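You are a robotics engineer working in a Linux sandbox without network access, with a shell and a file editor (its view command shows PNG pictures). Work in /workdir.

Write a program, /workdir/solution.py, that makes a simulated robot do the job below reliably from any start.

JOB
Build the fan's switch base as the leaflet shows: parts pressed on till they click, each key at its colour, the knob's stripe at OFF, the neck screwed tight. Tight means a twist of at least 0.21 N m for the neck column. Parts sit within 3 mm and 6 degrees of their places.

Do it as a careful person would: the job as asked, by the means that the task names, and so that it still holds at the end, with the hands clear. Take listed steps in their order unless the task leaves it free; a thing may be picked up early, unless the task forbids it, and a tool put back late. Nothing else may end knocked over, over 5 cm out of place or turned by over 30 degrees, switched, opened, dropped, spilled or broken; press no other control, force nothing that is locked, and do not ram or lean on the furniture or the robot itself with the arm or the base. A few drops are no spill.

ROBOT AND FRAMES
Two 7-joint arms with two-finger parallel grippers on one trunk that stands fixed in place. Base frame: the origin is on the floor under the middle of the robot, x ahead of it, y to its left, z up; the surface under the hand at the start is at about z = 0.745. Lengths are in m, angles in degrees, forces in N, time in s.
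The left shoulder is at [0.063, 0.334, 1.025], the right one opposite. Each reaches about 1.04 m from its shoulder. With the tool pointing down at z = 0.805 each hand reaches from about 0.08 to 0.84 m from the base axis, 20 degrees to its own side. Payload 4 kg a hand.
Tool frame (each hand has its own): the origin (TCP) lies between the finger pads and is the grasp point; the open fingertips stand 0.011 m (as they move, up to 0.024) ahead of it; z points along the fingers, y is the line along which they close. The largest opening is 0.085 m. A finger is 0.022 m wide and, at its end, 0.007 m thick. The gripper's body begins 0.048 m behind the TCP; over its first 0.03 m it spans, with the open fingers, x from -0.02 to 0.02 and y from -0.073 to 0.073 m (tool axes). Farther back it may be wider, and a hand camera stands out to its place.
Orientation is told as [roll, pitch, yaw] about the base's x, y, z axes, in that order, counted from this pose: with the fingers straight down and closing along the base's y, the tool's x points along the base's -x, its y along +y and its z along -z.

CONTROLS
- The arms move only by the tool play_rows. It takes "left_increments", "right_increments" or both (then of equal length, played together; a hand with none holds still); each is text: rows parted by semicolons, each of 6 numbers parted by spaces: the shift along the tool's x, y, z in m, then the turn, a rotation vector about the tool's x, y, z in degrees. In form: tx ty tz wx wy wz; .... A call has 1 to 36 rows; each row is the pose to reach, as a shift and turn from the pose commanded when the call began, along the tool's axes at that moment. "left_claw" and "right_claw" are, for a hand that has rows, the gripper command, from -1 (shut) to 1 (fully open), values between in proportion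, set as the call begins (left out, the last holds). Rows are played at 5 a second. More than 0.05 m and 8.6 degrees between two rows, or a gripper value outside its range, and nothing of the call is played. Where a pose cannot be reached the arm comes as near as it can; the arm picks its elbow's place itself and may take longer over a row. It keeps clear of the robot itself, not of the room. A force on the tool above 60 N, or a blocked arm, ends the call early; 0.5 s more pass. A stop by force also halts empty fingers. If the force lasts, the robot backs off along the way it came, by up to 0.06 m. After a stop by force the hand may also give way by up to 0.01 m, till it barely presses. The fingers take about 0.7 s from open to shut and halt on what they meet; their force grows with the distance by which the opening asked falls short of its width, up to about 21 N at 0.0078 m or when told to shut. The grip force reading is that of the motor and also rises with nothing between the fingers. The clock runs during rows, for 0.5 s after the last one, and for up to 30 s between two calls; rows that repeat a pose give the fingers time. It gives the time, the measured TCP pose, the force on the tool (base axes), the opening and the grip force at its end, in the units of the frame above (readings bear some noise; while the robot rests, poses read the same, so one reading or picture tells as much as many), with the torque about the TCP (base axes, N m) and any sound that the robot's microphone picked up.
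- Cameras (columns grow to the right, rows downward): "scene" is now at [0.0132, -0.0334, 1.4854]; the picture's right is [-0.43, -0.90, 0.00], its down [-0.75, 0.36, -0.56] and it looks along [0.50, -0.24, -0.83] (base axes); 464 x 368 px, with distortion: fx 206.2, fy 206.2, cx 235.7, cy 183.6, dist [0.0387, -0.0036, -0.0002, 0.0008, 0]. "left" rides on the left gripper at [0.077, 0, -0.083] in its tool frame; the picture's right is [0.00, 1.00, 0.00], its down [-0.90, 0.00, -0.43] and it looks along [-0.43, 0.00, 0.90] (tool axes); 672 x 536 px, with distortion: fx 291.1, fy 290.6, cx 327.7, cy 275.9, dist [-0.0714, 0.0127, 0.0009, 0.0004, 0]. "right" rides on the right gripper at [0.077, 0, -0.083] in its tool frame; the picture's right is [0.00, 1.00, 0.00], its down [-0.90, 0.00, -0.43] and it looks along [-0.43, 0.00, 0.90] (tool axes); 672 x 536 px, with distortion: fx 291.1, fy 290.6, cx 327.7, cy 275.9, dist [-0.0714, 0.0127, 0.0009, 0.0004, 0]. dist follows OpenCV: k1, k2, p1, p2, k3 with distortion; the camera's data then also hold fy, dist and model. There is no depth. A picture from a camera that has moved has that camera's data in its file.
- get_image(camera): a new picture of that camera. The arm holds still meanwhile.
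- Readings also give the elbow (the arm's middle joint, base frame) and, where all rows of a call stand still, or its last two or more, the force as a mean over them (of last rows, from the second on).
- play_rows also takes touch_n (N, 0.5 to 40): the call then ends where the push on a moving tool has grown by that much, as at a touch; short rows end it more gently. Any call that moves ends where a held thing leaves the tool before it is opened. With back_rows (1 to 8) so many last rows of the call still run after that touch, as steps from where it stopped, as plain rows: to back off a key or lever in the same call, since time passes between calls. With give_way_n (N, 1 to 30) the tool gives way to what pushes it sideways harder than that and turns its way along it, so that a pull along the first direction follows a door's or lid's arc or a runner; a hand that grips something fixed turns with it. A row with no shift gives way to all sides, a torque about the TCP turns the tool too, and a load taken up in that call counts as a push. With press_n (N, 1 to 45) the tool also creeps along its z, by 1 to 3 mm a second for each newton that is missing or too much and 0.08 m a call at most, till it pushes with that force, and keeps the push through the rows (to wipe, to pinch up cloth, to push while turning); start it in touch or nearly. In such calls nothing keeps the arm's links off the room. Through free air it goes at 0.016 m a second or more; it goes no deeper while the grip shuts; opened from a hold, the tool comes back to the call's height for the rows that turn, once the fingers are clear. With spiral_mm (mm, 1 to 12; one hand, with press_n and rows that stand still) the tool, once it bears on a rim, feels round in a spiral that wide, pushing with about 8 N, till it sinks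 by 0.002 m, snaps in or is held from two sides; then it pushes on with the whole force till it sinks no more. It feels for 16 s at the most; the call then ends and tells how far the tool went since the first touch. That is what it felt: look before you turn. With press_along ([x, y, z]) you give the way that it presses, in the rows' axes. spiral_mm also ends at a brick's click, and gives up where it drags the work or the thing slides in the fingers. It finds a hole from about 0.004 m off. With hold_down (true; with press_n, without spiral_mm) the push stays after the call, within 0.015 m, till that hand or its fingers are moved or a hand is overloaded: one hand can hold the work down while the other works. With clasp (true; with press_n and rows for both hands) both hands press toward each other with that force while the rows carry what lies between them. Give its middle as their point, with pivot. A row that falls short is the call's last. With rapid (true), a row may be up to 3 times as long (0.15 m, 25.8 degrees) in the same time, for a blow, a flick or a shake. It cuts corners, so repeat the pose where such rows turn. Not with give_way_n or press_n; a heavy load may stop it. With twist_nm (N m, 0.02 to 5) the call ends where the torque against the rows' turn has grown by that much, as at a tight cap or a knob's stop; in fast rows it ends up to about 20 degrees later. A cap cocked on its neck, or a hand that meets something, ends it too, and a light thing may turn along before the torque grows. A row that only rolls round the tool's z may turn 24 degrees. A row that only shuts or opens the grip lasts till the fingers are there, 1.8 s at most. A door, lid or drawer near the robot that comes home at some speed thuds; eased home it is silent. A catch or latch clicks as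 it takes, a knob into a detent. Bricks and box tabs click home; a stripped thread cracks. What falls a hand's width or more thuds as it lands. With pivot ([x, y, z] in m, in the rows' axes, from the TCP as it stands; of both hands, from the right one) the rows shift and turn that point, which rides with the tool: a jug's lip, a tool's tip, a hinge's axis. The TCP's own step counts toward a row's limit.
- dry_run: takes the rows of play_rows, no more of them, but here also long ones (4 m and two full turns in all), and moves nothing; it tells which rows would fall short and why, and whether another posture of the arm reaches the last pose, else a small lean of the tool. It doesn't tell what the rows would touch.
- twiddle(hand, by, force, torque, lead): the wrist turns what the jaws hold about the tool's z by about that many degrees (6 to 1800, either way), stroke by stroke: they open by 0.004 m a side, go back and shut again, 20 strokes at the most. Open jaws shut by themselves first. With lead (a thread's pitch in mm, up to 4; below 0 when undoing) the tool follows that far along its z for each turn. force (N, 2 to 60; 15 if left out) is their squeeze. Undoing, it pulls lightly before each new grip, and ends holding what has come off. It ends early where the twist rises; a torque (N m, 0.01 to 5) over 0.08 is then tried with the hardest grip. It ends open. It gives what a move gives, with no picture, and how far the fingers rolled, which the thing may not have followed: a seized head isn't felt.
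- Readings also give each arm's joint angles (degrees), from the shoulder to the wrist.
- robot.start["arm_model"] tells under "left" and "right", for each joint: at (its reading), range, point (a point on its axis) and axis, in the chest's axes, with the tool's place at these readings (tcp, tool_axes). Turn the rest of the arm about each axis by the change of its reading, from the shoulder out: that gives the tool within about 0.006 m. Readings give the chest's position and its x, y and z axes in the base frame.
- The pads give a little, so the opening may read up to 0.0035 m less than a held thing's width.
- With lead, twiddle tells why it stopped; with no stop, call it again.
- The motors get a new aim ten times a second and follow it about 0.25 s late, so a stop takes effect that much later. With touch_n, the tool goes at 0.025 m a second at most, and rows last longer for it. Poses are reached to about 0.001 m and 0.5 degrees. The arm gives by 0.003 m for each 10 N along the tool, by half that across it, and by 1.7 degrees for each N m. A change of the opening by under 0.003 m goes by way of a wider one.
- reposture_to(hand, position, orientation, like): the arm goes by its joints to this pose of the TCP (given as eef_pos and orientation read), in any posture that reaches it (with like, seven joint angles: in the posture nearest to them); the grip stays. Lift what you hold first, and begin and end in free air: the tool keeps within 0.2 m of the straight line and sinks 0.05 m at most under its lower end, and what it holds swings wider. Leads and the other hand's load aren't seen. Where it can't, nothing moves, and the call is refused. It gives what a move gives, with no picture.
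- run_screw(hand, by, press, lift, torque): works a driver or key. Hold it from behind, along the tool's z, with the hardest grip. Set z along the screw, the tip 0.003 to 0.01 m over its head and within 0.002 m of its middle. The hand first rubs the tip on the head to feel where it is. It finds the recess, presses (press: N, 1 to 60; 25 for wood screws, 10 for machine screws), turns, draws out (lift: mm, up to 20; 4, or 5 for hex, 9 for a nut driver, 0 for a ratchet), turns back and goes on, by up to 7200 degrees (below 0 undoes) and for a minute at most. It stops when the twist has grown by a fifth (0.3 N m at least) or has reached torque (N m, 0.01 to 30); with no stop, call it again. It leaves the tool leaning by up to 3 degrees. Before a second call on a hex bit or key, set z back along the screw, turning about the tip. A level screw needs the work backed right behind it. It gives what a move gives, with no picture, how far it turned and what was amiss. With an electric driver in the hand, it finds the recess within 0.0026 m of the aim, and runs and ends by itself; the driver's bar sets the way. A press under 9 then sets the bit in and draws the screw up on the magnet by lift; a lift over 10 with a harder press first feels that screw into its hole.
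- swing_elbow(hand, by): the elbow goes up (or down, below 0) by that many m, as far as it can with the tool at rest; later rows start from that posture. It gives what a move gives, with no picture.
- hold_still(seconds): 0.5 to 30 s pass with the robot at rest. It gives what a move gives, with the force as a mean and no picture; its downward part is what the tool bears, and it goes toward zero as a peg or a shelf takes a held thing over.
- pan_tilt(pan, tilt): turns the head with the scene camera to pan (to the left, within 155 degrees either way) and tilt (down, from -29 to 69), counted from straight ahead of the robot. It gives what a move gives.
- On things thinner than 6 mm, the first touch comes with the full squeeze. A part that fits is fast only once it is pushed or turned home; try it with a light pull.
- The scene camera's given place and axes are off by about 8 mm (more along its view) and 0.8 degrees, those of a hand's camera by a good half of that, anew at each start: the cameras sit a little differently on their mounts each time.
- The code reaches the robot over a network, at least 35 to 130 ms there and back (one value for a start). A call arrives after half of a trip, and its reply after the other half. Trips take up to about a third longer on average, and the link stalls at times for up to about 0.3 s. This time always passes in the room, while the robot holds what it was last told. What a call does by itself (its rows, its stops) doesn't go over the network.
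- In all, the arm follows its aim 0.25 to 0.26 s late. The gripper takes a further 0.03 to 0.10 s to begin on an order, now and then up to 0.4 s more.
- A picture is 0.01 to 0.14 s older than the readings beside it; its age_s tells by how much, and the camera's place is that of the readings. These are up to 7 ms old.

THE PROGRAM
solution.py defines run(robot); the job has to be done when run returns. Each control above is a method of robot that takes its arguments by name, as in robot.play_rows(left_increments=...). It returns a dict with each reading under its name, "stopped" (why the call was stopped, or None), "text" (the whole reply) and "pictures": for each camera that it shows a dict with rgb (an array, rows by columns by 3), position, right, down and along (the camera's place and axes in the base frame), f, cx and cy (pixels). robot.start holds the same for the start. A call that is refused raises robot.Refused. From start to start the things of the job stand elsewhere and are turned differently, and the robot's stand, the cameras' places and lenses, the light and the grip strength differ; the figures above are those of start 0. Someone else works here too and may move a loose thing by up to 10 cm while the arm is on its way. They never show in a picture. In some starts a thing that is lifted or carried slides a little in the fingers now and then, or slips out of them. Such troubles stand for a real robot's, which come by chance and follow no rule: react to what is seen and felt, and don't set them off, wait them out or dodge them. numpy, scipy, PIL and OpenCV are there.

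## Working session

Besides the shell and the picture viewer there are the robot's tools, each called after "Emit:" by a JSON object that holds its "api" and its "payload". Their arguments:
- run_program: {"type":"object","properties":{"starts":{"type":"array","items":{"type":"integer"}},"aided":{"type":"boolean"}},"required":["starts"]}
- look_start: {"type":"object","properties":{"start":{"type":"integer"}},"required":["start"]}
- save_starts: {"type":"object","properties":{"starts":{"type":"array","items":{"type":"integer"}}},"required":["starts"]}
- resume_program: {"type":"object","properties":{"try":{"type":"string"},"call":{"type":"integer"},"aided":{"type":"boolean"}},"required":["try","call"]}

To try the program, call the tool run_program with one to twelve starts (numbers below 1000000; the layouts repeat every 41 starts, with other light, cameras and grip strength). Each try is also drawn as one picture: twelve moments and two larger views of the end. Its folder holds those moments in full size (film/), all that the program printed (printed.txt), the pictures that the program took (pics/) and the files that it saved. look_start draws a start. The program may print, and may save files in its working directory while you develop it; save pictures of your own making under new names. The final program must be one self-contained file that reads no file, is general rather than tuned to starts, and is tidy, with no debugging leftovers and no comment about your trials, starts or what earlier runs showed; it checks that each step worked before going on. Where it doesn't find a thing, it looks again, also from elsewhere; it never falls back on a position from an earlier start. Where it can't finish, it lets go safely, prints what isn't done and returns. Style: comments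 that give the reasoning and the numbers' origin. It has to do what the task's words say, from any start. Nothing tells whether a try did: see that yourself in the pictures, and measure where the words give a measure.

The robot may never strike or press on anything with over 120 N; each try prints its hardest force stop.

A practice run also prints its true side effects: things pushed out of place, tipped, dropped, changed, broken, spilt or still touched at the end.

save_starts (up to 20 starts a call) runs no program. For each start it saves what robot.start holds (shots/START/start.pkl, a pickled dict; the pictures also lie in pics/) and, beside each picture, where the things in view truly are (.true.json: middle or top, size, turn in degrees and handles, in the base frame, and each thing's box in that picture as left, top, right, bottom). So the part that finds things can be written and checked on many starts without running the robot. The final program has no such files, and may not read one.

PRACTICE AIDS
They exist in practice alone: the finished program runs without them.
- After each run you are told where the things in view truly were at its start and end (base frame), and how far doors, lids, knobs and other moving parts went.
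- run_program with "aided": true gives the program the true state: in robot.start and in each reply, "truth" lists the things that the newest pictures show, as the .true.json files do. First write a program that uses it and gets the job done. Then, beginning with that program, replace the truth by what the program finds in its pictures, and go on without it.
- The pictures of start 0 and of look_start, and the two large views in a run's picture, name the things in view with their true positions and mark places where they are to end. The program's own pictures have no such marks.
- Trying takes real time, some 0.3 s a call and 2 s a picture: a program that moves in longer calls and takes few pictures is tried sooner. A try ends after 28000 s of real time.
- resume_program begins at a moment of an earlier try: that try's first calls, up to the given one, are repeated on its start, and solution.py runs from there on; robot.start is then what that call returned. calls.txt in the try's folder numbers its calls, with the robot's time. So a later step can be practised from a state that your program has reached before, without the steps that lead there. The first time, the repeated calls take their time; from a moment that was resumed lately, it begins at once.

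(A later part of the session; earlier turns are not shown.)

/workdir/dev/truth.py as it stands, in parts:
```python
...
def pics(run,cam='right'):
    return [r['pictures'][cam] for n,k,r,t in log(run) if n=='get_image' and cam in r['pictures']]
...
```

```bash
cd /workdir; cat src/00_head.py src/10_geometry.py src/30_view.py src/50_hand.py
```

```text
import functools
import itertools

import cv2
import numpy as np
from scipy.spatial.transform import Rotation

# ----------------------------------------------------------------------------------------------
# Geometry. Poses are 4 x 4 matrices, lengths are metres unless a name or comment says mm.
# ----------------------------------------------------------------------------------------------
MM = 0.001
EX, EY, EZ = np.eye(3)
TOOL_DOWN = np.diag([-1.0, 1.0, -1.0])      # tool axes at the orientation [0, 0, 0]


def unit(v):
    return v / (np.linalg.norm(v, axis=-1, keepdims=True) + 1e-12)


def turn(axis, degrees):
    return cv2.Rodrigues(unit(np.asarray(axis, float)) * np.radians(degrees))[0]


def rotvec(R):
    return Rotation.from_matrix(R).as_rotvec()


def angle(a, b):
    return np.degrees(np.arccos(np.clip(unit(a) @ unit(b), -1, 1)))


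def pose(p=(0, 0, 0), R=None):
    T = np.eye(4)
    T[:3, 3] = p
    if R is not None:
        T[:3, :3] = R
    return T


def inv(T):
    return pose(-T[:3, :3].T @ T[:3, 3], T[:3, :3].T)


def apply(T, points):
    return np.asarray(points) @ T[:3, :3].T + T[:3, 3]


def shifted(T, by):
    return pose(T[:3, 3] + by, T[:3, :3])


def turned(T, R, about):
    """The pose T turned by R round the point `about` (both in T's parent frame)."""
    return pose(about + R @ (T[:3, 3] - about), R @ T[:3, :3])


def heading(v):
    return np.degrees(np.arctan2(v[1], v[0]))


def align(a, b):
    """The smallest turn that takes direction a to direction b."""
    axis = np.cross(a, b)
    if np.linalg.norm(axis) < 1e-9:
        axis = np.cross(a, EX if abs(unit(a)[0]) < 0.9 else EY)
    return turn(axis, angle(a, b))


class Solid:
    """A convex body between two level outlines (mm) with equally many corners."""

    def __init__(self, low, high, z0, z1, tint=None, rims="both"):
        n = len(low)
        self.low = np.c_[low, np.full(n, z0)] * MM
        self.high = np.c_[high, np.full(n, z1)] * MM
        self.corners = np.vstack([self.low, self.high])
        self.sides = unit(np.cross(np.roll(self.low, -1, 0) - self.low, self.high - self.low))
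        self.normals = np.vstack([self.sides, -EZ, EZ])
        self.offsets = np.r_[(self.sides * self.low).sum(1), -z0 * MM, z1 * MM]
        self.middle = self.corners.mean(0)
        self.radius = np.linalg.norm(self.corners - self.middle, axis=1).max()
        self.tint, self.rims = tint, rims

    def edges(self):
        """(from, to, normal of one face, of the other, crisp). An edge that is not crisp, as on
        a round side, shows only where it is the outline."""
        n = len(self.low)
        for i in range(n):
            j, side, before = (i + 1) % n, self.sides[i], self.sides[i - 1]
            yield self.low[i], self.low[j], side, -EZ, self.rims in ("both", "low")
            yield self.high[i], self.high[j], side, EZ, self.rims in ("both", "high")
            yield self.low[i], self.high[i], side, before, self.rims == "both" and side @ before < 0.5

    def blocks(self, points, eye):
        """Which of the lines from these points to the eye pass through this body."""
        ray = eye - points
        t = np.clip(((self.middle - points) * ray).sum(1) / (ray * ray).sum(1), 0, 1)
        near = np.linalg.norm(points + t[:, None] * ray - self.middle, axis=1) < self.radius
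        hit = np.zeros(len(points), bool)
        if near.any():
            room = self.offsets - 0.05 * MM - points[near] @ self.normals.T
            rate = ray[near] @ self.normals.T
            t = room / np.where(np.abs(rate) < 1e-12, 1e-12, rate)
            entry = np.where(rate <= -1e-12, t, 0).max(1)
            leave = np.where(rate > -1e-12, t, 1).min(1)
            hit[near] = entry < leave
        return hit

    def distance(self, points):
        """A lower bound of the points' distance from the body; below 0 inside."""
        return (points @ self.normals.T - self.offsets).max(1)


def rectangle(x0, x1, y0, y1, radius=0):
    if not radius:
        return np.array([(x1, y1), (x0, y1), (x0, y0), (x1, y0)], float)
    centres = rectangle(x0 + radius, x1 - radius, y0 + radius, y1 - radius)
    arcs = np.radians(90 * np.arange(4)[:, None] + np.linspace(0, 90, 4))
    return (centres[:, None] + radius * np.stack([np.cos(arcs), np.sin(arcs)], -1)).reshape(-1, 2)


def circle(radius, x=0, y=0, n=24):
    a = 2 * np.pi * np.arange(n) / n
    return np.c_[x + radius * np.cos(a), y + radius * np.sin(a)]


def box(x0, x1, y0, y1, z0, z1, tint=None, radius=0, rims="both"):
    outline = rectangle(x0, x1, y0, y1, radius)
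    return Solid(outline, outline, z0, z1, tint, rims)


def cone(r0, r1, z0, z1, tint=None, at=(0, 0), rims="both"):
    return Solid(circle(r0, *at), circle(r1, *at), z0, z1, tint, rims)


class Mark:
    """A printed patch or a hole's mouth (mm) on a level face that looks up (1) or down (-1)."""

    def __init__(self, outline, z, tint=None, facing=1):
        self.corners = np.c_[outline, np.full(len(outline), z)] * MM
        self.normal, self.tint = facing * EZ, tint

    def edges(self):
        for a, b in zip(self.corners, np.roll(self.corners, -1, 0)):
            yield a, b, self.normal, self.normal, True


class Shape:
    """A thing's model: solids and marks, with sample points along all their edges."""

    def __init__(self, solids, marks=(), spacing=1.5):
        self.solids, self.marks = solids, list(marks)
        self.corners = np.vstack([s.corners for s in solids])
        self.lo, self.hi = self.corners.min(0), self.corners.max(0)
        self.middle = (self.lo + self.hi) / 2
        self.radius = np.linalg.norm(self.corners - self.middle, axis=1).max()
        rows = []
        for piece in solids + self.marks:
            for a, b, one, other, crisp in piece.edges():
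                n = max(1, round(np.linalg.norm(b - a) / (spacing * MM)))
                points = a + (np.arange(n)[:, None] + 0.5) / n * (b - a)
                rows.append(np.c_[points, np.tile(np.r_[unit(b - a), one, other, crisp], (n, 1))])
        rows = np.vstack(rows)
        # Where another solid carries one of an edge's two faces on, there is no edge to see.
        points, one, other = rows[:, :3], rows[:, 6:9], rows[:, 9:12]
        bend = (one * other).sum(1, keepdims=True)
        seam = np.zeros(len(rows), bool)
        for face, out in ((one, other), (other, one)):
            probe = points + 0.3 * MM * unit(out - bend * face)
            seam |= (self.distance(probe - 0.02 * MM * face) < 0) & (self.distance(probe + 0.1 * MM * face) > 0)
        rows = rows[~seam | (bend[:, 0] > 0.9)]
        self.points, self.tangents, self.one, self.other, crisp = np.split(rows, [3, 6, 9, 12], 1)
        self.crisp = crisp[:, 0] > 0

    def visible(self, eye):
        """Indices of the edge samples that show from the eye, and which of them are outline."""
        sight = eye - self.points
        a, b = (sight * self.one).sum(1) > 0, (sight * self.other).sum(1) > 0
        index = np.flatnonzero(np.where(self.crisp, a | b, a ^ b))
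        index = index[~self.blocks(self.points[index], eye)]
        return index, (a ^ b)[index]

    def blocks(self, points, eye):
        hit = np.zeros(len(points), bool)
        for solid in self.solids:
            hit |= solid.blocks(points, eye)
        return hit

    def distance(self, points):
        return np.min([s.distance(points) for s in self.solids], 0)


# ----------------------------------------------------------------------------------------------
# Pictures, and fitting models to their edges
# ----------------------------------------------------------------------------------------------
BORDER = 24         # px added round a picture, since taking out the lens's barrel widens it


class View:
    """One picture, redrawn as a pinhole camera would have taken it."""

    def __init__(self, picture, hand=None):
        self.hand = hand
        self.f, self.centre = picture["f"], np.array([picture["cx"], picture["cy"]]) + BORDER
        height, width = picture["rgb"].shape[:2]
        lens = np.array([[picture["f"], 0, picture["cx"]], [0, picture.get("fy", self.f), picture["cy"]], [0, 0, 1]])
        plain = np.array([[self.f, 0, self.centre[0]], [0, self.f, self.centre[1]], [0, 0, 1]])
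        u, v = cv2.initUndistortRectifyMap(lens, np.array(picture.get("dist", [0] * 5), float), None, plain,
                                           (width + 2 * BORDER, height + 2 * BORDER), cv2.CV_32FC1)
        self.rgb = cv2.remap(np.ascontiguousarray(picture["rgb"]), u, v, cv2.INTER_CUBIC, borderMode=cv2.BORDER_REPLICATE)
        self.free = (u > 2) & (v > 2) & (u < width - 3) & (v < height - 3)
        axes = np.c_[picture["right"], picture["down"], picture["along"]]
        self.told = pose(picture["position"], Rotation.from_matrix(axes).as_matrix())

    def tone(self):
        """Colours on a root scale, on which steps in dark and in light places weigh alike."""
        return cv2.GaussianBlur(np.sqrt(self.rgb.astype(np.float32) + 4) * 16, (0, 0), 0.7)

    @property
    def pose(self):
        return self.told if self.hand is None else self.told @ self.hand.mount_error

    def project(self, points):
        q = apply(inv(self.pose), points)
        return self.centre + self.f * q[..., :2] / np.maximum(q[..., 2:], 0.005)

    def rays(self, pixels):
        q = (np.asarray(pixels, float) - self.centre) / self.f
        return np.concatenate([q, np.ones_like(q[..., :1])], -1) @ self.pose[:3, :3].T

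    def on_level(self, pixels, z):
        ray, eye = self.rays(pixels), self.pose[:3, 3]
        return eye + ray * ((z - eye[2]) / np.minimum(ray[..., 2:], -1e-3))

    def shows(self, pixels):
        u, v = np.round(pixels).astype(int).T
        inside = (u >= 0) & (v >= 0) & (u < self.free.shape[1]) & (v < self.free.shape[0])
        return inside & self.free[v * inside, u * inside]


def sample(image, pixels):
    pixels = pixels.astype(np.float32)
    return cv2.remap(image, pixels[..., 0], pixels[..., 1], cv2.INTER_LINEAR, borderMode=cv2.BORDER_REPLICATE)


def match_edges(view, shape, T, reach, others=()):
    """For each edge sample of the model that shows, look `reach` px across the edge for the best
    colour step. Gives the samples' indices and places, the rate at which a sample moves across
    its edge (px for each m), the step's distance (px) and its strength (0 to 1)."""
    camera = view.pose
    index, _ = shape.visible(apply(inv(T), camera[:3, 3]))
    points = apply(T, shape.points[index])
    keep = view.shows(view.project(points))
    for other, at in others:
        keep &= ~other.blocks(apply(inv(at), points), apply(inv(at), camera[:3, 3]))
    index, points = index[keep], points[keep]
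    if not len(index):
        return index, points, points, np.zeros(0), np.zeros(0)
    q, pixel = apply(inv(camera), points), view.project(points)
    along = unit(view.project(points + 0.1 * MM * shape.tangents[index] @ T[:3, :3].T) - pixel)
    across = np.c_[-along[:, 1], along[:, 0]]
    steps = np.arange(-np.ceil(reach) - 1.5, np.ceil(reach) + 1.6, 0.5)
    line = pixel[:, None] + steps[:, None] * across[:, None]
    colours = sum(sample(view.tone, line + k * along[:, None]) for k in (-1.2, 0, 1.2)) / 3
    slope = np.linalg.norm(colours[:, 2:] - colours[:, :-2], axis=2)
    left, mid, right, steps = slope[:, :-2], slope[:, 1:-1], slope[:, 2:], steps[2:-2]
    strength = mid ** 2 / (mid ** 2 + 6.0 ** 2)             # grain alone makes steps of about 2
    merit = np.sqrt(mid) * strength * np.exp(-(steps / reach) ** 2) * (mid >= left) * (mid > right)
    at = np.arange(len(index)), merit.argmax(1)
    offset = steps[at[1]] + 0.25 * np.clip((left - right)[at] / np.minimum((left - 2 * mid + right)[at], -1e-6), -1, 1)
    rate = np.c_[across, -(across * q[:, :2]).sum(1) / q[:, 2]] * (view.f / q[:, 2:])
    return index, points, rate @ camera[:3, :3].T, offset, strength[at] * (merit[at] > 0)


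def nudged(T, step, about):
    return shifted(turned(T, cv2.Rodrigues(step[3:6])[0], about), step[:3])


# ----------------------------------------------------------------------------------------------
# The arms
# ----------------------------------------------------------------------------------------------
class Trouble(Exception):
    """A step did not go as planned; the caller looks again or gives up."""


class Hand:
    """One arm: its readings, what it can reach, and its moves in base coordinates."""

    def __init__(self, robot, name, readings):
        self.robot, self.name, self.readings = robot, name, readings
        self.mount_error = np.eye(4)
        self.aim = self.pose            # rows count from the commanded pose, so it is kept here
        self.opening = OPEN
        model = robot.start["arm_model"][name]
        chest = pose(readings["chest position"], np.array(readings["chest axes"]).T)
        points = apply(chest, model["point"])
        self.shoulder = points[1]
        self.upper_arm, self.forearm = np.linalg.norm(points[3] - points[1]), np.linalg.norm(points[5] - points[3])
        self.wrist_length = np.linalg.norm(apply(chest, model["tcp"]) - points[5])
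        self.roll_sign = np.sign(np.dot(model["axis"][6], model["tool_axes"][2]))
        self.roll_zero = self.roll_sign * model["at"][6] - self.bare_roll(self.pose, self.elbow)

    def reading(self, key):
        return np.array(self.readings[f"{self.name}_{key}"], float)

    @property
    def pose(self):
        R = Rotation.from_euler("xyz", self.reading("orientation"), degrees=True).as_matrix()
        return pose(self.reading("eef_pos"), R @ TOOL_DOWN)

    @property
    def width(self):
        return float(self.reading("width"))

    @property
    def elbow(self):
        return self.reading("elbow")

    # --- what the arm can reach ---
    def wrist(self, T):
        return T[:3, 3] - self.wrist_length * T[:3, 2]

    def stretch(self, T):
        """How much farther (m) the wrist could go from the shoulder with the tool at T."""
        return self.upper_arm + self.forearm - np.linalg.norm(self.wrist(T) - self.shoulder)

    def elbow_for(self, T, swivel):
        """The elbow's place, swung by `swivel` degrees from straight above the shoulder-wrist line."""
        line = self.wrist(T) - self.shoulder
        d = min(np.linalg.norm(line), self.upper_arm + self.forearm - 0.001)
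        along = (self.upper_arm ** 2 - self.forearm ** 2 + d * d) / (2 * d)
        up = turn(line, swivel) @ unit(EZ - unit(line)[2] * unit(line))
        return self.shoulder + along * unit(line) + np.sqrt(max(self.upper_arm ** 2 - along ** 2, 0)) * up

    @property
    def swivel(self):
        line, elbow = unit(self.wrist(self.pose) - self.shoulder), self.elbow - self.shoulder
        up = unit(EZ - line[2] * line)
        return np.degrees(np.arctan2(np.cross(line, up) @ elbow, up @ elbow))

    def bare_roll(self, T, elbow):
        hinge = np.cross(self.wrist(T) - elbow, T[:3, 2])
        return -np.degrees(np.arctan2(hinge @ T[:3, 1], hinge @ T[:3, 0]))

    def roll_for(self, T, swivel):
        """The last joint's angle at T, counted the way the tool turns about its z."""
        return (self.bare_roll(T, self.elbow_for(T, swivel)) + self.roll_zero + 180) % 360 - 180

    # --- calls ---
    def call(self, control, **arguments):
        reply = getattr(self.robot, control)(**arguments)
        self.readings.update({k: v for k, v in reply.items() if k not in ("pictures", "text", "stopped")})
        return reply

    def rows(self, poses):
        steps = [inv(self.aim) @ T for T in poses]
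        return ";".join(" ".join(f"{v:.5f}" for v in np.r_[S[:3, 3], np.degrees(rotvec(S[:3, :3]))]) for S in steps)

    def play(self, poses, opening=None, **options):
        options[f"{self.name}_increments"] = self.rows(poses)
        if opening is not None:
            options[f"{self.name}_claw"] = float(np.clip(2 * opening / OPEN - 1, -1, 1))
            self.opening = opening
        reply = self.call("play_rows", **options)
        # A stop or a press leaves the aim near where the tool is, not where the rows lead.
        astray = np.linalg.norm(self.pose[:3, 3] - poses[-1][:3, 3]) > 0.008
        self.aim = self.pose if reply["stopped"] or astray or "press_n" in options else poses[-1]
        return reply

    def picture(self):
        return View(self.call("get_image", camera=self.name)["pictures"][self.name], self)


def between(A, B, step=0.04, degrees=8.0, extra_roll=0.0):
    """Rows from pose A to pose B along a straight line, eased at both ends."""
    spin = rotvec(A[:3, :3].T @ B[:3, :3])
    total = np.linalg.norm(np.degrees(spin) + extra_roll * EZ) if extra_roll else np.degrees(np.linalg.norm(spin))
    need = max(np.linalg.norm(B[:3, 3] - A[:3, 3]) / step, total / degrees)
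    speeds = np.ones(1) if need <= 0.3 else np.r_[0.5, np.ones(int(np.ceil(max(need - 1, 0)))), 0.5]
    return [pose(A[:3, 3] + s * (B[:3, 3] - A[:3, 3]), A[:3, :3] @ cv2.Rodrigues(s * spin)[0] @ turn(EZ, s * extra_roll))
            for s in np.cumsum(speeds) / speeds.sum()]


def down(p, yaw=0.0, lean=0.0):
    """A tool pose with the fingers down. Seen from the camera the fingers lie toward `yaw`;
    `lean` swings the fingertips that way."""
    return pose(p, turn(EZ, yaw) @ turn(EY, -lean) @ TOOL_DOWN)
```

```bash
cd /workdir; cat dev/truth.py dev/rec.py dev/mfit.py; cat dev/collect.py
```

```text
import json,glob,pickle,numpy as np
def things(s):
    out={}
    for c in ('scene','right','left'):
        for t in json.load(open(f'/workdir/shots/{s}/pics/000_{c}.true.json'))['things']:
            out[(t['name'],tuple(t['centre']))]=t
    return list(out.values())
def start(s): return pickle.load(open(f'/workdir/shots/{s}/start.pkl','rb'))
import cv2
def project(pic,P):
    P=np.asarray(P,float).reshape(-1,3)-pic['position']
    x=P@pic['right'];y=P@pic['down'];z=P@pic['along'];x=x/z;y=y/z
    k1,k2,p1,p2,k3=pic['dist'];r=x*x+y*y;g=1+k1*r+k2*r*r+k3*r**3
    return np.c_[pic['cx']+pic['f']*(x*g+2*p1*x*y+p2*(r+2*x*x)),pic['cy']+pic['fy']*(y*g+p1*(r+2*y*y)+2*p2*x*y)]
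def ortho(pic,x0,x1,y0,y1,z,res):
    xs=np.arange(x1,x0,-res);ys=np.arange(y1,y0,-res)
    X,Y=np.meshgrid(xs,ys,indexing='ij')
    uv=project(pic,np.c_[X.ravel(),Y.ravel(),np.full(X.size,z)]).reshape(X.shape+(2,)).astype(np.float32)
    return cv2.remap(pic['rgb'][...,::-1].copy(),uv[...,0],uv[...,1],cv2.INTER_CUBIC)
def log(run):
    out=[]
    with open(f'/workdir/runs/{run}/log.pkl','rb') as f:
        while True:
            try: out.append(pickle.load(f))
            except EOFError: return out
def pics(run,cam='right'):
    return [r['pictures'][cam] for n,k,r,t in log(run) if n=='get_image' and cam in r['pictures']]
def crops(P,c,rad,size=300,maxd=0.2,n=8):
    out=[]
    for i,p in enumerate(P):
        d=(np.array(c)-p['position']);z=d@p['along']
        if z<0.05 or np.linalg.norm(d)>maxd: continue
        u=project(p,c)[0];r=rad*p['f']/z
        if not(r<u[0]<672-r and r<u[1]<345-r*0.5): continue
        k=size/(2*r);M=np.array([[-k,0,size/2+k*u[0]],[0,-k,size/2+k*u[1]]])
        a=cv2.warpAffine(p['rgb'][...,::-1].copy(),M,(size,size),flags=cv2.INTER_LANCZOS4)
        cv2.putText(a,str(i),(3,15),0,0.5,(0,0,255),1);out.append((np.linalg.norm(d),a))
    out.sort(key=lambda x:x[0]);out=[a for _,a in out[:n]]
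    return out+[np.zeros((size,size,3),np.uint8)]*(n-len(out))
import pickle, time as _time
class Rec:
    """practice only: keeps every call and reply"""
    def __init__(s,robot):
        s.r=robot;s.Refused=robot.Refused;s.start=robot.start;s.f=open('log.pkl','wb');s.n=0
        pickle.dump(('start',{},robot.start,0),s.f)
    def __getattr__(s,n):
        def call(**k):
            t=_time.time();out=getattr(s.r,n)(**k);s.n+=1
            pickle.dump((n,k,out,_time.time()-t),s.f);s.f.flush();return out
        return call
# dev: joint fit of poses, mount and shape parameters
import sys,glob
from truth import *
for f in ('00_head','10_geometry','30_view'): exec(open(f'/workdir/src/{f}.py').read())
np.set_printoptions(precision=2,suppress=True,linewidth=160)
class H:
    def __init__(s): s.mount_error=np.eye(4)
def views(run,hand,cam='right'):
    V=[View(p,hand) for p in pics(run,cam)]
    for v in V:
        m=np.ones(v.free.shape,np.uint8)
        cv2.fillPoly(m,[np.array([[0,420],[150,385],[195,340],[270,340],[275,400],[235,520],[490,520],[440,400],[445,340],[520,340],[570,385],[720,420],[720,584],[0,584]])],0)
        v.free&=m>0
    return V
def tpose(t,shape):
    R=turn(EZ,t['yaw']);return pose(np.array(t['centre'])-R@shape.middle,R)
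def joint(items,V,hand,reaches,mount=True,verbose=True,maxd=0.3):
    # item: dict(make, par(dict), free(list), T, flat)
    for reach in reaches:
        n=6+sum(6+len(it['free']) for it in items);A=np.zeros((n,n));b=np.zeros(n);o=6;stat=[]
        for it in items:
            sh=it['make'](**it['par']);T=it['T'];c=apply(T,sh.middle);D=[]
            for k in it['free']:
                q=dict(it['par']);q[k]+=0.002;s2=it['make'](**q)
                if len(s2.points)!=len(sh.points):
                    q[k]-=0.004;s2=it['make'](**q);sg=-1
                else: sg=1
                if len(s2.points)==len(sh.points): D.append(sg*(s2.points-sh.points)/0.002)
                else:
                    from scipy.spatial import cKDTree
                    d,j=cKDTree(s2.points).query(sh.points);D.append(sg*(s2.points[j]-sh.points)/0.002*(d<2e-5)[:,None])
            res=[]
            for v in V:
                if np.linalg.norm(v.pose[:3,3]-c)>maxd: continue
                idx,P,g,r,w=match_edges(v,sh,T,reach,it.get('others',()))
                if len(idx)<10: continue
                C=v.pose;gc=g@C[:3,:3];x=apply(inv(C),P)
                J=np.zeros((len(idx),n))
                if mount: J[:,:3]=-gc;J[:,3:6]=-np.cross(x,gc)
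                J[:,o:o+3]=g;J[:,o+3:o+6]=np.cross(P-c,g)
                for k,d in enumerate(D): J[:,o+6+k]=((d[idx]@T[:3,:3].T)*g).sum(1)
                ww=w/(1+(r/(0.25*reach+0.1))**2);A+=J.T@(J*ww[:,None]);b+=J.T@(ww*r);res+=list(r[w>0.5])
            stat.append((len(res),round(float(np.median(np.abs(res))),2)))
            A[o:o+6,o:o+6]+=np.diag([1e2]*3+[1e-1]*3)
            if it.get('flat',True): A[o+3,o+3]+=1e12;A[o+4,o+4]+=1e12
            if it.get('fixz'): A[o+2,o+2]+=1e14
            if it.get('round'): A[o+5,o+5]+=1e12
            for k in range(len(D)):A[o+6+k,o+6+k]+=1.0
            it['o']=o;it['c']=c;o+=6+len(D)
        A[:6,:6]+=np.diag([1e3]*3+[1e1]*3)
        x=np.linalg.solve(A,b)*1.3
        hand.mount_error=hand.mount_error@pose(x[:3],cv2.Rodrigues(x[3:6])[0])
        for it in items:
            o=it['o'];it['T']=nudged(it['T'],x[o:o+6],it['c'])
            for k,nm in enumerate(it['free']): it['par'][nm]+=x[o+6+k]
    if verbose:
        print('mount',hand.mount_error[:3,3]*1000,np.degrees(rotvec(hand.mount_error[:3,:3])))
        for it,s in zip(items,stat):
            print(it['make'].__name__,s,it['T'][:3,3]*1000,Rotation.from_matrix(it['T'][:3,:3]).as_euler('ZYX',degrees=True),{k:round(float(it['par'][k]),2) for k in it['free']})
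def draw(v,sh,T,size=500,rad=None,gamma=0.7,others=(),reach=2,show=True):
    c=apply(T,sh.middle);u=v.project(c);z=apply(inv(v.pose),c)[2];r=(rad or sh.radius*1.1)*v.f/z;k=size/(2*r)
    M=np.array([[-k,0,size/2+k*u[0]],[0,-k,size/2+k*u[1]]])
    a=cv2.warpAffine(v.rgb[...,::-1].copy(),M,(size,size),flags=cv2.INTER_CUBIC);a=(255*(a/255.)**gamma).astype(np.uint8)
    if show:
        idx,P,g,r,w=match_edges(v,sh,T,reach,others)
        for p,rr,ww in zip(v.project(P)@M[:,:2].T+M[:,2],r,w):
            cv2.circle(a,tuple(int(round(x*8)) for x in p),8,(0,255,0) if abs(rr)<0.6 and ww>0.3 else (0,0,255),-1,cv2.LINE_AA,3)
    return a
def best(V,sh,T,n):
    c=apply(T,sh.middle);L=[v for v in V if v.shows(v.project(apply(T,sh.corners))).mean()>0.8]
    return sorted(L,key=lambda v:np.linalg.norm(v.pose[:3,3]-c))[:n]
def vortho(v,T,x0,x1,y0,y1,z,k=6,grid=10,gamma=0.6):
    X,Y=np.meshgrid(np.arange(x0,x1,1/k),np.arange(y1,y0,-1/k))
    a=sample(v.rgb[...,::-1].copy(),v.project(apply(T,np.stack([X,Y,X*0+z],-1)*MM)));a=(255*(a/255.)**gamma).astype(np.uint8)
    for x in range(int(np.ceil(x0/grid))*grid,int(x1),grid):
        cv2.putText(a,str(x),(int((x-x0)*k)-8,10),0,0.35,(0,0,255))
        for y in range(int(np.ceil(y0/grid))*grid,int(y1),grid):
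            cv2.drawMarker(a,(int((x-x0)*k),int((y1-y)*k)),(0,0,255),cv2.MARKER_CROSS,4)
            cv2.putText(a,str(y),(0,int((y1-y)*k)+4),0,0.35,(0,0,255))
    return a
MOUNT=np.array([0.0769,0,-0.0831]);SIGHT=unit(np.array([-0.1,0,1.0]))
def viewing(p,d,yaw,lean):
    R=down(p,yaw,lean)[:3,:3]
    return pose(np.array(p)-R@(d*SIGHT+MOUNT),R)
def run(robot):
    robot=Rec(robot);R=dict(robot.start);h=Hand(robot,'right',R);L=Hand(robot,'left',R)
    A=L.aim;A1=shifted(A,EZ*max(0,1.1-A[2,3]))
    run_rows(L,between(A,A1)+path(L,A1,down([0.3,0.42,1.1],80)))
    robot.get_image(camera='scene')
    foot=None
    def look(T):
        nonlocal foot
        P=path(h,h.aim,T)
        for i in range(0,len(P),36): r=h.play(P[i:i+36])
        rep('view',h,r,T);say(h.stretch(T),h.swivel,h.reading('joint angles'))
        tr,v=truth_of(h)
        for t in tr:
            if t['name']=='desk fan foot': foot=np.array(t['centre'])
    for r,d,lean,az in [(0.46,0.38,0,-28),(0.46,0.38,0,8),(0.46,0.38,0,44),(0.8,0.4,-24,34),(0.8,0.4,-24,6),(0.8,0.4,-24,-22)]:
        p=np.r_[h.shoulder[:2]+r*np.array([np.cos(np.radians(az)),np.sin(np.radians(az))]),0.745]
        look(viewing(p,d,180+az,lean))
    foot[2]=0.775
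    for yaw,lean in [(95,22),(170,-18),(265,22),(225,-10)]:
        look(viewing(foot,0.25 if abs(lean)>10 else 0.22,yaw,lean))
```

```bash
cd /workdir; cat dev/m4.py dev/m5.py; cat dev/proto_lib.py; ls runs/017_start7 runs/017_start7/pics
```

```text
from m1 import *
hand.mount_error=pickle.load(open('mount31.pkl','rb'))
def nest(x,y,a,b,l,z0,z1,t):
    S=[]
    for s in (-1,1):
        S.append(box(*sorted((x+s*a,x+s*(a+t))),y-b-t,y+b+t,z0,z1))
        for u in (-1,1): S.append(box(*sorted((x+s*a,x+s*(a-l))),*sorted((y+u*b,y+u*(b+t))),z0,z1))
    return S
def foot(a=88.5,b=78.5,h1=30,lo=85,li=82.2,h2=36,fl=10,rz=16,t=2.7,cy=-2,ca=19,cb=7.3,by=-43,ba=60,bb=11,tx=54,ty=21,ta=25,tb=21,px=-46,p1=48,p2=4,pr=3.2,ph=29,br=9,bh=36,sy=40,sr=4.2,sh=62):
    S=[box(-li,li,-li+10,li-10,0,fl)]
    for s in (-1,1):
        S+=[box(*sorted((s*li,s*lo)),-li+14,li-14,0,h2),box(-li+4,li-4,*sorted((s*(li-10),s*(lo-10))),0,h2),box(*sorted((s*lo,s*a)),-b+8,b-8,0,h1),box(-a+8,a-8,*sorted((s*(lo-10),s*b)),0,h1)]
    S+=nest(0,cy,ca,cb,6.5,fl,rz,t)+nest(0,by,ba,bb,29,fl,rz,t)+nest(tx,ty,ta,tb,10,fl,rz,t)
    S+=[cone(pr,pr,fl,ph,at=(px,p1)),cone(pr,pr,fl,ph,at=(px,p2)),cone(br,br,fl,bh,at=(0,sy)),cone(sr,sr,bh,sh,at=(0,sy))]
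    return Shape(S,spacing=3)
def panel(a=88.5,b=78.5,h=8.5):
    return Shape([box(-a,a,-b,b,0,h,radius=8)],[Mark(rectangle(-52.7,52.7,-51,-39),h),Mark(circle(5.8,56,20,16),h)],spacing=3)
if __name__=='__main__':
    I=[item(weight,Tr['iron ballast weight'],fixz=1),item(panel,Tr['top panel'],fixz=1),item(foot,Tr['desk fan foot'],fixz=1)]
    I[0]['par'].update(a=17.75,b=34.75,h=21.4,y1=22,y2=-22,r=4.4)
    I[2]['free']=['h1','h2','fl','rz','ph','bh','sh']
    joint(I,V,hand,[3,2,2,2,2],verbose=False,mount=False,maxd=0.24)
    I[2]['free']=[k for k in I[2]['par']]
    joint(I,V,hand,[3,2,2,2],maxd=0.24)
    it=I[2];sh=foot(**it['par'])
    cv2.imwrite('v1.png',np.hstack([draw(V[i],sh,it['T'],800,0.1) for i in (1,13)]))
from m4 import *
def timer(a=24,b=20,h=22,l0=-22,l1=-10,lb=18,sx=3,sy=0.01,r1=4,h1=32,r2=3,h2=41): return Shape([box(-a,a,-b,b,0,h),cone(r1,r1,h,h1,at=(sx,sy)),cone(r2,r2,h1,h2,at=(sx,sy))],[Mark(rectangle(l0,l1,-lb,lb),h)])
def block(a=58,b=10,h=16,p=29,sy=-2,w=6.5,d=4.5,h1=34,w2=4,d2=2.5,h2=41): 
    return Shape([box(-a,a,-b,b,0,h)]+[box(x*p-w,x*p+w,sy-d,sy+d,h,h1) for x in (-1.5,-.5,.5,1.5)]+[box(x*p-w2,x*p+w2,sy-d2,sy+d2,h1,h2) for x in (-1.5,-.5,.5,1.5)])
def cap(a=18,b=6.5,h=20,tx=12.5,tw=2,th=24): return Shape([box(-a,a,-b,b,0,h)]+[box(s*tx-tw,s*tx+tw,-.5,.5,h,th) for s in(-1,1)])
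def neck(r0=16,h0=12,r1=15,h1=66,r2=12,h2=72,r3=9,r4=6,h3=84): return Shape([cone(r0,r0,0,h0,rims=None),cone(r1,r2,h0,h1,rims=None),cone(r2,r3,h1,h2,rims=None),cone(r4,r4,h2,h3)])
def lens(r=8,h=11,r2=6.5,h2=13.6,r3=3,h3=15): return Shape([cone(r,r,0,h,rims=None),cone(r,r2,h,h2,rims=None),cone(r2,r3,h2,h3,rims=None)])
def knob(r0=16,h0=8,r1=15.6,r=15,h=16,y0=2,y1=14,w=1.3): return Shape([cone(r0,r0,0,h0,rims=None),cone(r1,r,h0,h,rims=None)],[Mark(rectangle(-w,w,y0,y1),h)])
def key(a=11.5,b=14,h=12.5,a2=10.3,b2=12.8,h2=14): return Shape([box(-a,a,-b,b,0,h,radius=1.5,rims=None),Solid(rectangle(-a,a,-b,b,1.5),rectangle(-a2,a2,-b2,b2,0.5),h,h2,rims=None)])
def tilted(it,V,t):
    sh=it['make'](**it['par']);bestv=None
    for az in range(0,360,30):
      for ry in ((0,) if t['tilt']<60 else (0,)):
        R=turn([np.cos(np.radians(az)),np.sin(np.radians(az)),0],t['tilt'])@turn(EZ,t['yaw']);T=pose(np.array(t['centre'])-R@sh.middle,R);s=0
        for v in V:
            if np.linalg.norm(v.pose[:3,3]-T[:3,3])<0.2:
                _,_,_,r,w=match_edges(v,sh,T,5);s+=(w/(1+(r/2)**2)).sum()
        if bestv is None or s>bestv[0]:bestv=(s,T)
    it['T']=bestv[1];it['flat']=False;return it
def allfree(it,skip=()): it['free']=[k for k in it['par'] if k not in skip]
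def sheet(I,V,f,n=4,size=380): cv2.imwrite(f,np.vstack([np.hstack([draw(v,it['make'](**it['par']),it['T'],size) for v in (best(V,it['make'](),it['T'],7)*3)[0:7:2]]) for it in I]))
if __name__=='__main__':
    h2=H();W=views('007_start20',h2);T2={t['name']:t for t in log('007_start20')[0][2]['truth']}
    J=[item(timer,T2['clockwork timer'],fixz=1),item(knob,T2['timer knob'],fixz=1),item(panel,T2['top panel'],fixz=1),item(neck,T2['neck column'],fixz=1,round=1)]
    joint(J,W,h2,[14,14,10,10,6,6,4,4,3],verbose=False)
    J+=[tilted(item(cap,T2['capacitor']),W,T2['capacitor']),tilted(item(block,T2['key switch block']),W,T2['key switch block'])]
    joint(J,W,h2,[6,4,4,3],verbose=False)
    for i in (0,1,3,4,5): allfree(J[i],('h0','h2') if i in(1,3) else ())
    joint(J,W,h2,[4,3,3,2,2,2,2]);pickle.dump(h2.mount_error,open('mount20.pkl','wb'))
    sheet([J[i] for i in (0,3,4,5)],W,'v1.png')
    I=[item(lens,Tr['lamp lens'],fixz=1,round=1),item(key,dict(centre=[0.435,-0.493,0.752],yaw=-61,foot_top_z=[0.745]),fixz=1),tilted(item(block,Tr['key switch block']),V,Tr['key switch block']),item(knob,Tr['timer knob'],fixz=1)]
    I[2]['par']=dict(J[5]['par'])
    joint(I,V,hand,[6,4,4,3],verbose=False,mount=False)
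    I[0]['free']=['r','h2'];I[1]['free']=['a','b','h'];allfree(I[2]);allfree(I[3],('h0',))
    joint(I,V,hand,[3,3,2,2,2,2],mount=False)
OPEN=0.085
np.set_printoptions(precision=1,suppress=True,linewidth=200)
LOG=open('steps.txt','w')
def say(*a):
    print(*a,file=LOG,flush=True)
def tip(w): return 0.011+np.sqrt(0.05715**2-(0.0376-(0.085-w)/2)**2)-0.043
def path(hand,A,B,step=0.045):
    best=None
    for extra in (0,360,-360):
        P=between(A,B,step,8.0,extra)
        r=np.array([hand.roll_for(T,hand.swivel) for T in [A]+P])
        if np.abs(np.diff(r)).max()<90 and (best is None or len(P)<len(best)): best=P
    return best
def run_rows(hand,P,**k):
    for i in range(0,len(P),20):
        r=hand.play(P[i:i+20],**k)
        if r['stopped']: say('  STOP',r['stopped']);break
    return r
def travel(hand,B,z=0.96,**k):
    A=hand.aim
    A1=shifted(A,EZ*max(0,z-A[2,3]));B1=shifted(B,EZ*max(0,z-B[2,3]))
    P=between(A,A1)+path(hand,A1,B1)+between(B1,B)
    return run_rows(hand,P,**k)
def rep(tag,hand,r,ref=None):
    T=hand.pose
    e='' if ref is None else f'err {(T[:3,3]-ref[:3,3])*1000} {np.degrees(rotvec(T[:3,:3]@ref[:3,:3].T))}'
    extra={k[:40]:(v[:90] if isinstance(v,str) else v) for k,v in r.items() if v is not None and not k.startswith(('left','right','chest','pictures','text','truth','clock','head ','stopped in'))}
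    say(f'{tag:10s} t={r["clock"]:.1f} {e} F={hand.reading("force")} M={hand.reading("ft_torque")*100} w={hand.width*1000:.1f} g={hand.reading("grasp_force")} {extra}')
def truth_of(hand):
    r=hand.call('get_image',camera=hand.name)
    return r['truth'],View(r['pictures'][hand.name],hand)

def hands(robot):
    now=robot.start;robot.start=S0;R=dict(S0);h=Hand(robot,'right',R);L=Hand(robot,'left',R)
    h.call('hold_still',seconds=0.5);h.aim=h.pose;L.aim=L.pose
    return h,L
def short(tr,*names): return [(t['name'],t['centre'],t.get('yaw'),t.get('tilt'),t.get('foot_top_z')) for t in tr if t['name'] in names]
runs/017_start7:
calls.txt
film
film.png
log.pkl
pics
printed.txt
solution.py
steps.txt

runs/017_start7/pics:
000_left.json
000_left.png
000_right.json
000_right.png
000_scene.json
000_scene.png
002_scene.json
002_scene.png
004_right.json
004_right.png
007_right.json
007_right.png
009_right.json
009_right.png
011_right.json
011_right.png
014_right.json
014_right.png
016_right.json
016_right.png
019_right.json
019_right.png
021_right.json
021_right.png
024_right.json
024_right.png
026_right.json
026_right.png
```

```bash
cd /workdir/dev; cat > sheet.py <<'E'
import sys
from truth import *
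run=sys.argv[1]
P=pics(run,'right')+pics(run,'scene')
ims=[]
for p in P:
    a=cv2.resize(p['rgb'][...,::-1].copy(),(504,402),interpolation=cv2.INTER_AREA)
    ims.append(a)
while len(ims)%4: ims.append(np.zeros_like(ims[0]))
cv2.imwrite(sys.argv[2],np.vstack([np.hstack(ims[i:i+4]) for i in range(0,len(ims),4)]))
E
python sheet.py 017_start7 v1.png; python sheet.py 017_start12 v2.png; tail -30 ../runs/017_start7/steps.txt | cut -c1-200
```

```text
view       t=9.0 err [0.2 0.1 0.2] [-0.1  0.2  0. ] F=[0.  0.1 0.4] M=[0. 2. 3.] w=85.3 g=0.0 {}
0.20352497441383588 1.3378205493384248 [-30.5  16.4  -2.4  88.2   0.9  75.5   0. ]
view       t=11.3 err [ 1.5  1.  -0.6] [-0.2  0.2  0.1] F=[0.6 0.5 0.1] M=[ 2. -1. -2.] w=85.3 g=0.1 {}
0.20352497441383577 7.88278282512694 [ -7.   17.5 -19.7  87.9   6.2  75.9  -5.3]
view       t=13.6 err [-1.2  1.5  0.9] [ 0.2 -0.2 -0.1] F=[0.8 0.4 0.4] M=[-3. -2. -3.] w=85.3 g=0.1 {}
0.20352497441383588 13.83326799816426 [ 19.2  18.5 -33.6  88.6  10.5  75.8 -10.2]
view       t=15.8 err [-0.3 -0.8 -1. ] [-0.1  0.2  0.2] F=[-0.1  1.1  0.2] M=[-7.  3.  2.] w=85.3 g=0.1 {}
0.15360331339854727 16.3567755978836 [ 17.8  32.2 -26.8  76.6  19.9  51.3 -13.2]
view       t=18.1 err [-0.5 -1.1 -1. ] [ 0.2 -0.1  0.3] F=[0.6 0.7 0. ] M=[-3. -9.  0.] w=85.3 g=0.1 {}
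0.15360331339854738 12.534938590250649 [ -7.   31.3 -20.5  76.7  14.7  49.9  -9.3]
view       t=21.2 err [ 1.1 -0.8  1.5] [ 0.2  0.  -0. ] F=[-0.8  0.3 -0.1] M=[-2.  0. -2.] w=85.3 g=0.1 {}
0.15360331339854738 8.04800880894133 [-30.4  31.1 -12.9  75.3   9.   50.6  -5.6]
view       t=24.8 err [-0.3  0.2  1.3] [-0.1  0.1 -0.1] F=[-0.5 -0.5 -0.4] M=[ 2.  3. -2.] w=85.3 g=0.0 {}
0.12684917494377845 6.377080441140496 [-11.8  41.1  -7.3  69.  -17.2  75.2 -73.8]
view       t=28.7 err [ 0.1 -0.3  0.1] [ 0.   0.2 -0.1] F=[ 0.  -0.4 -0.4] M=[1. 2. 1.] w=85.3 g=0.1 {}
0.3144812340764139 5.273869095353858 [  3.3  18.8 -12.2 111.8  19.7  35.  -39.3]
view       t=32.3 err [ 0.3  0.4 -0.2] [-0.1  0.1 -0.1] F=[0.  0.3 0.3] M=[2. 2. 1.] w=85.3 g=0.1 {}
0.1004657586081712 22.503945253827343 [  5.   46.7 -28.3  61.2  38.6  89.9  52.5]
view       t=35.4 err [-0.2  0.3 -0.4] [ 0.1 -0.1 -0.1] F=[0.5 0.  0.8] M=[-2.  2.  0.] w=85.3 g=0.1 {}
0.23476912042300846 19.415409670257084 [-27.8  33.6 -34.6  95.   14.9  49.7  35. ]
```

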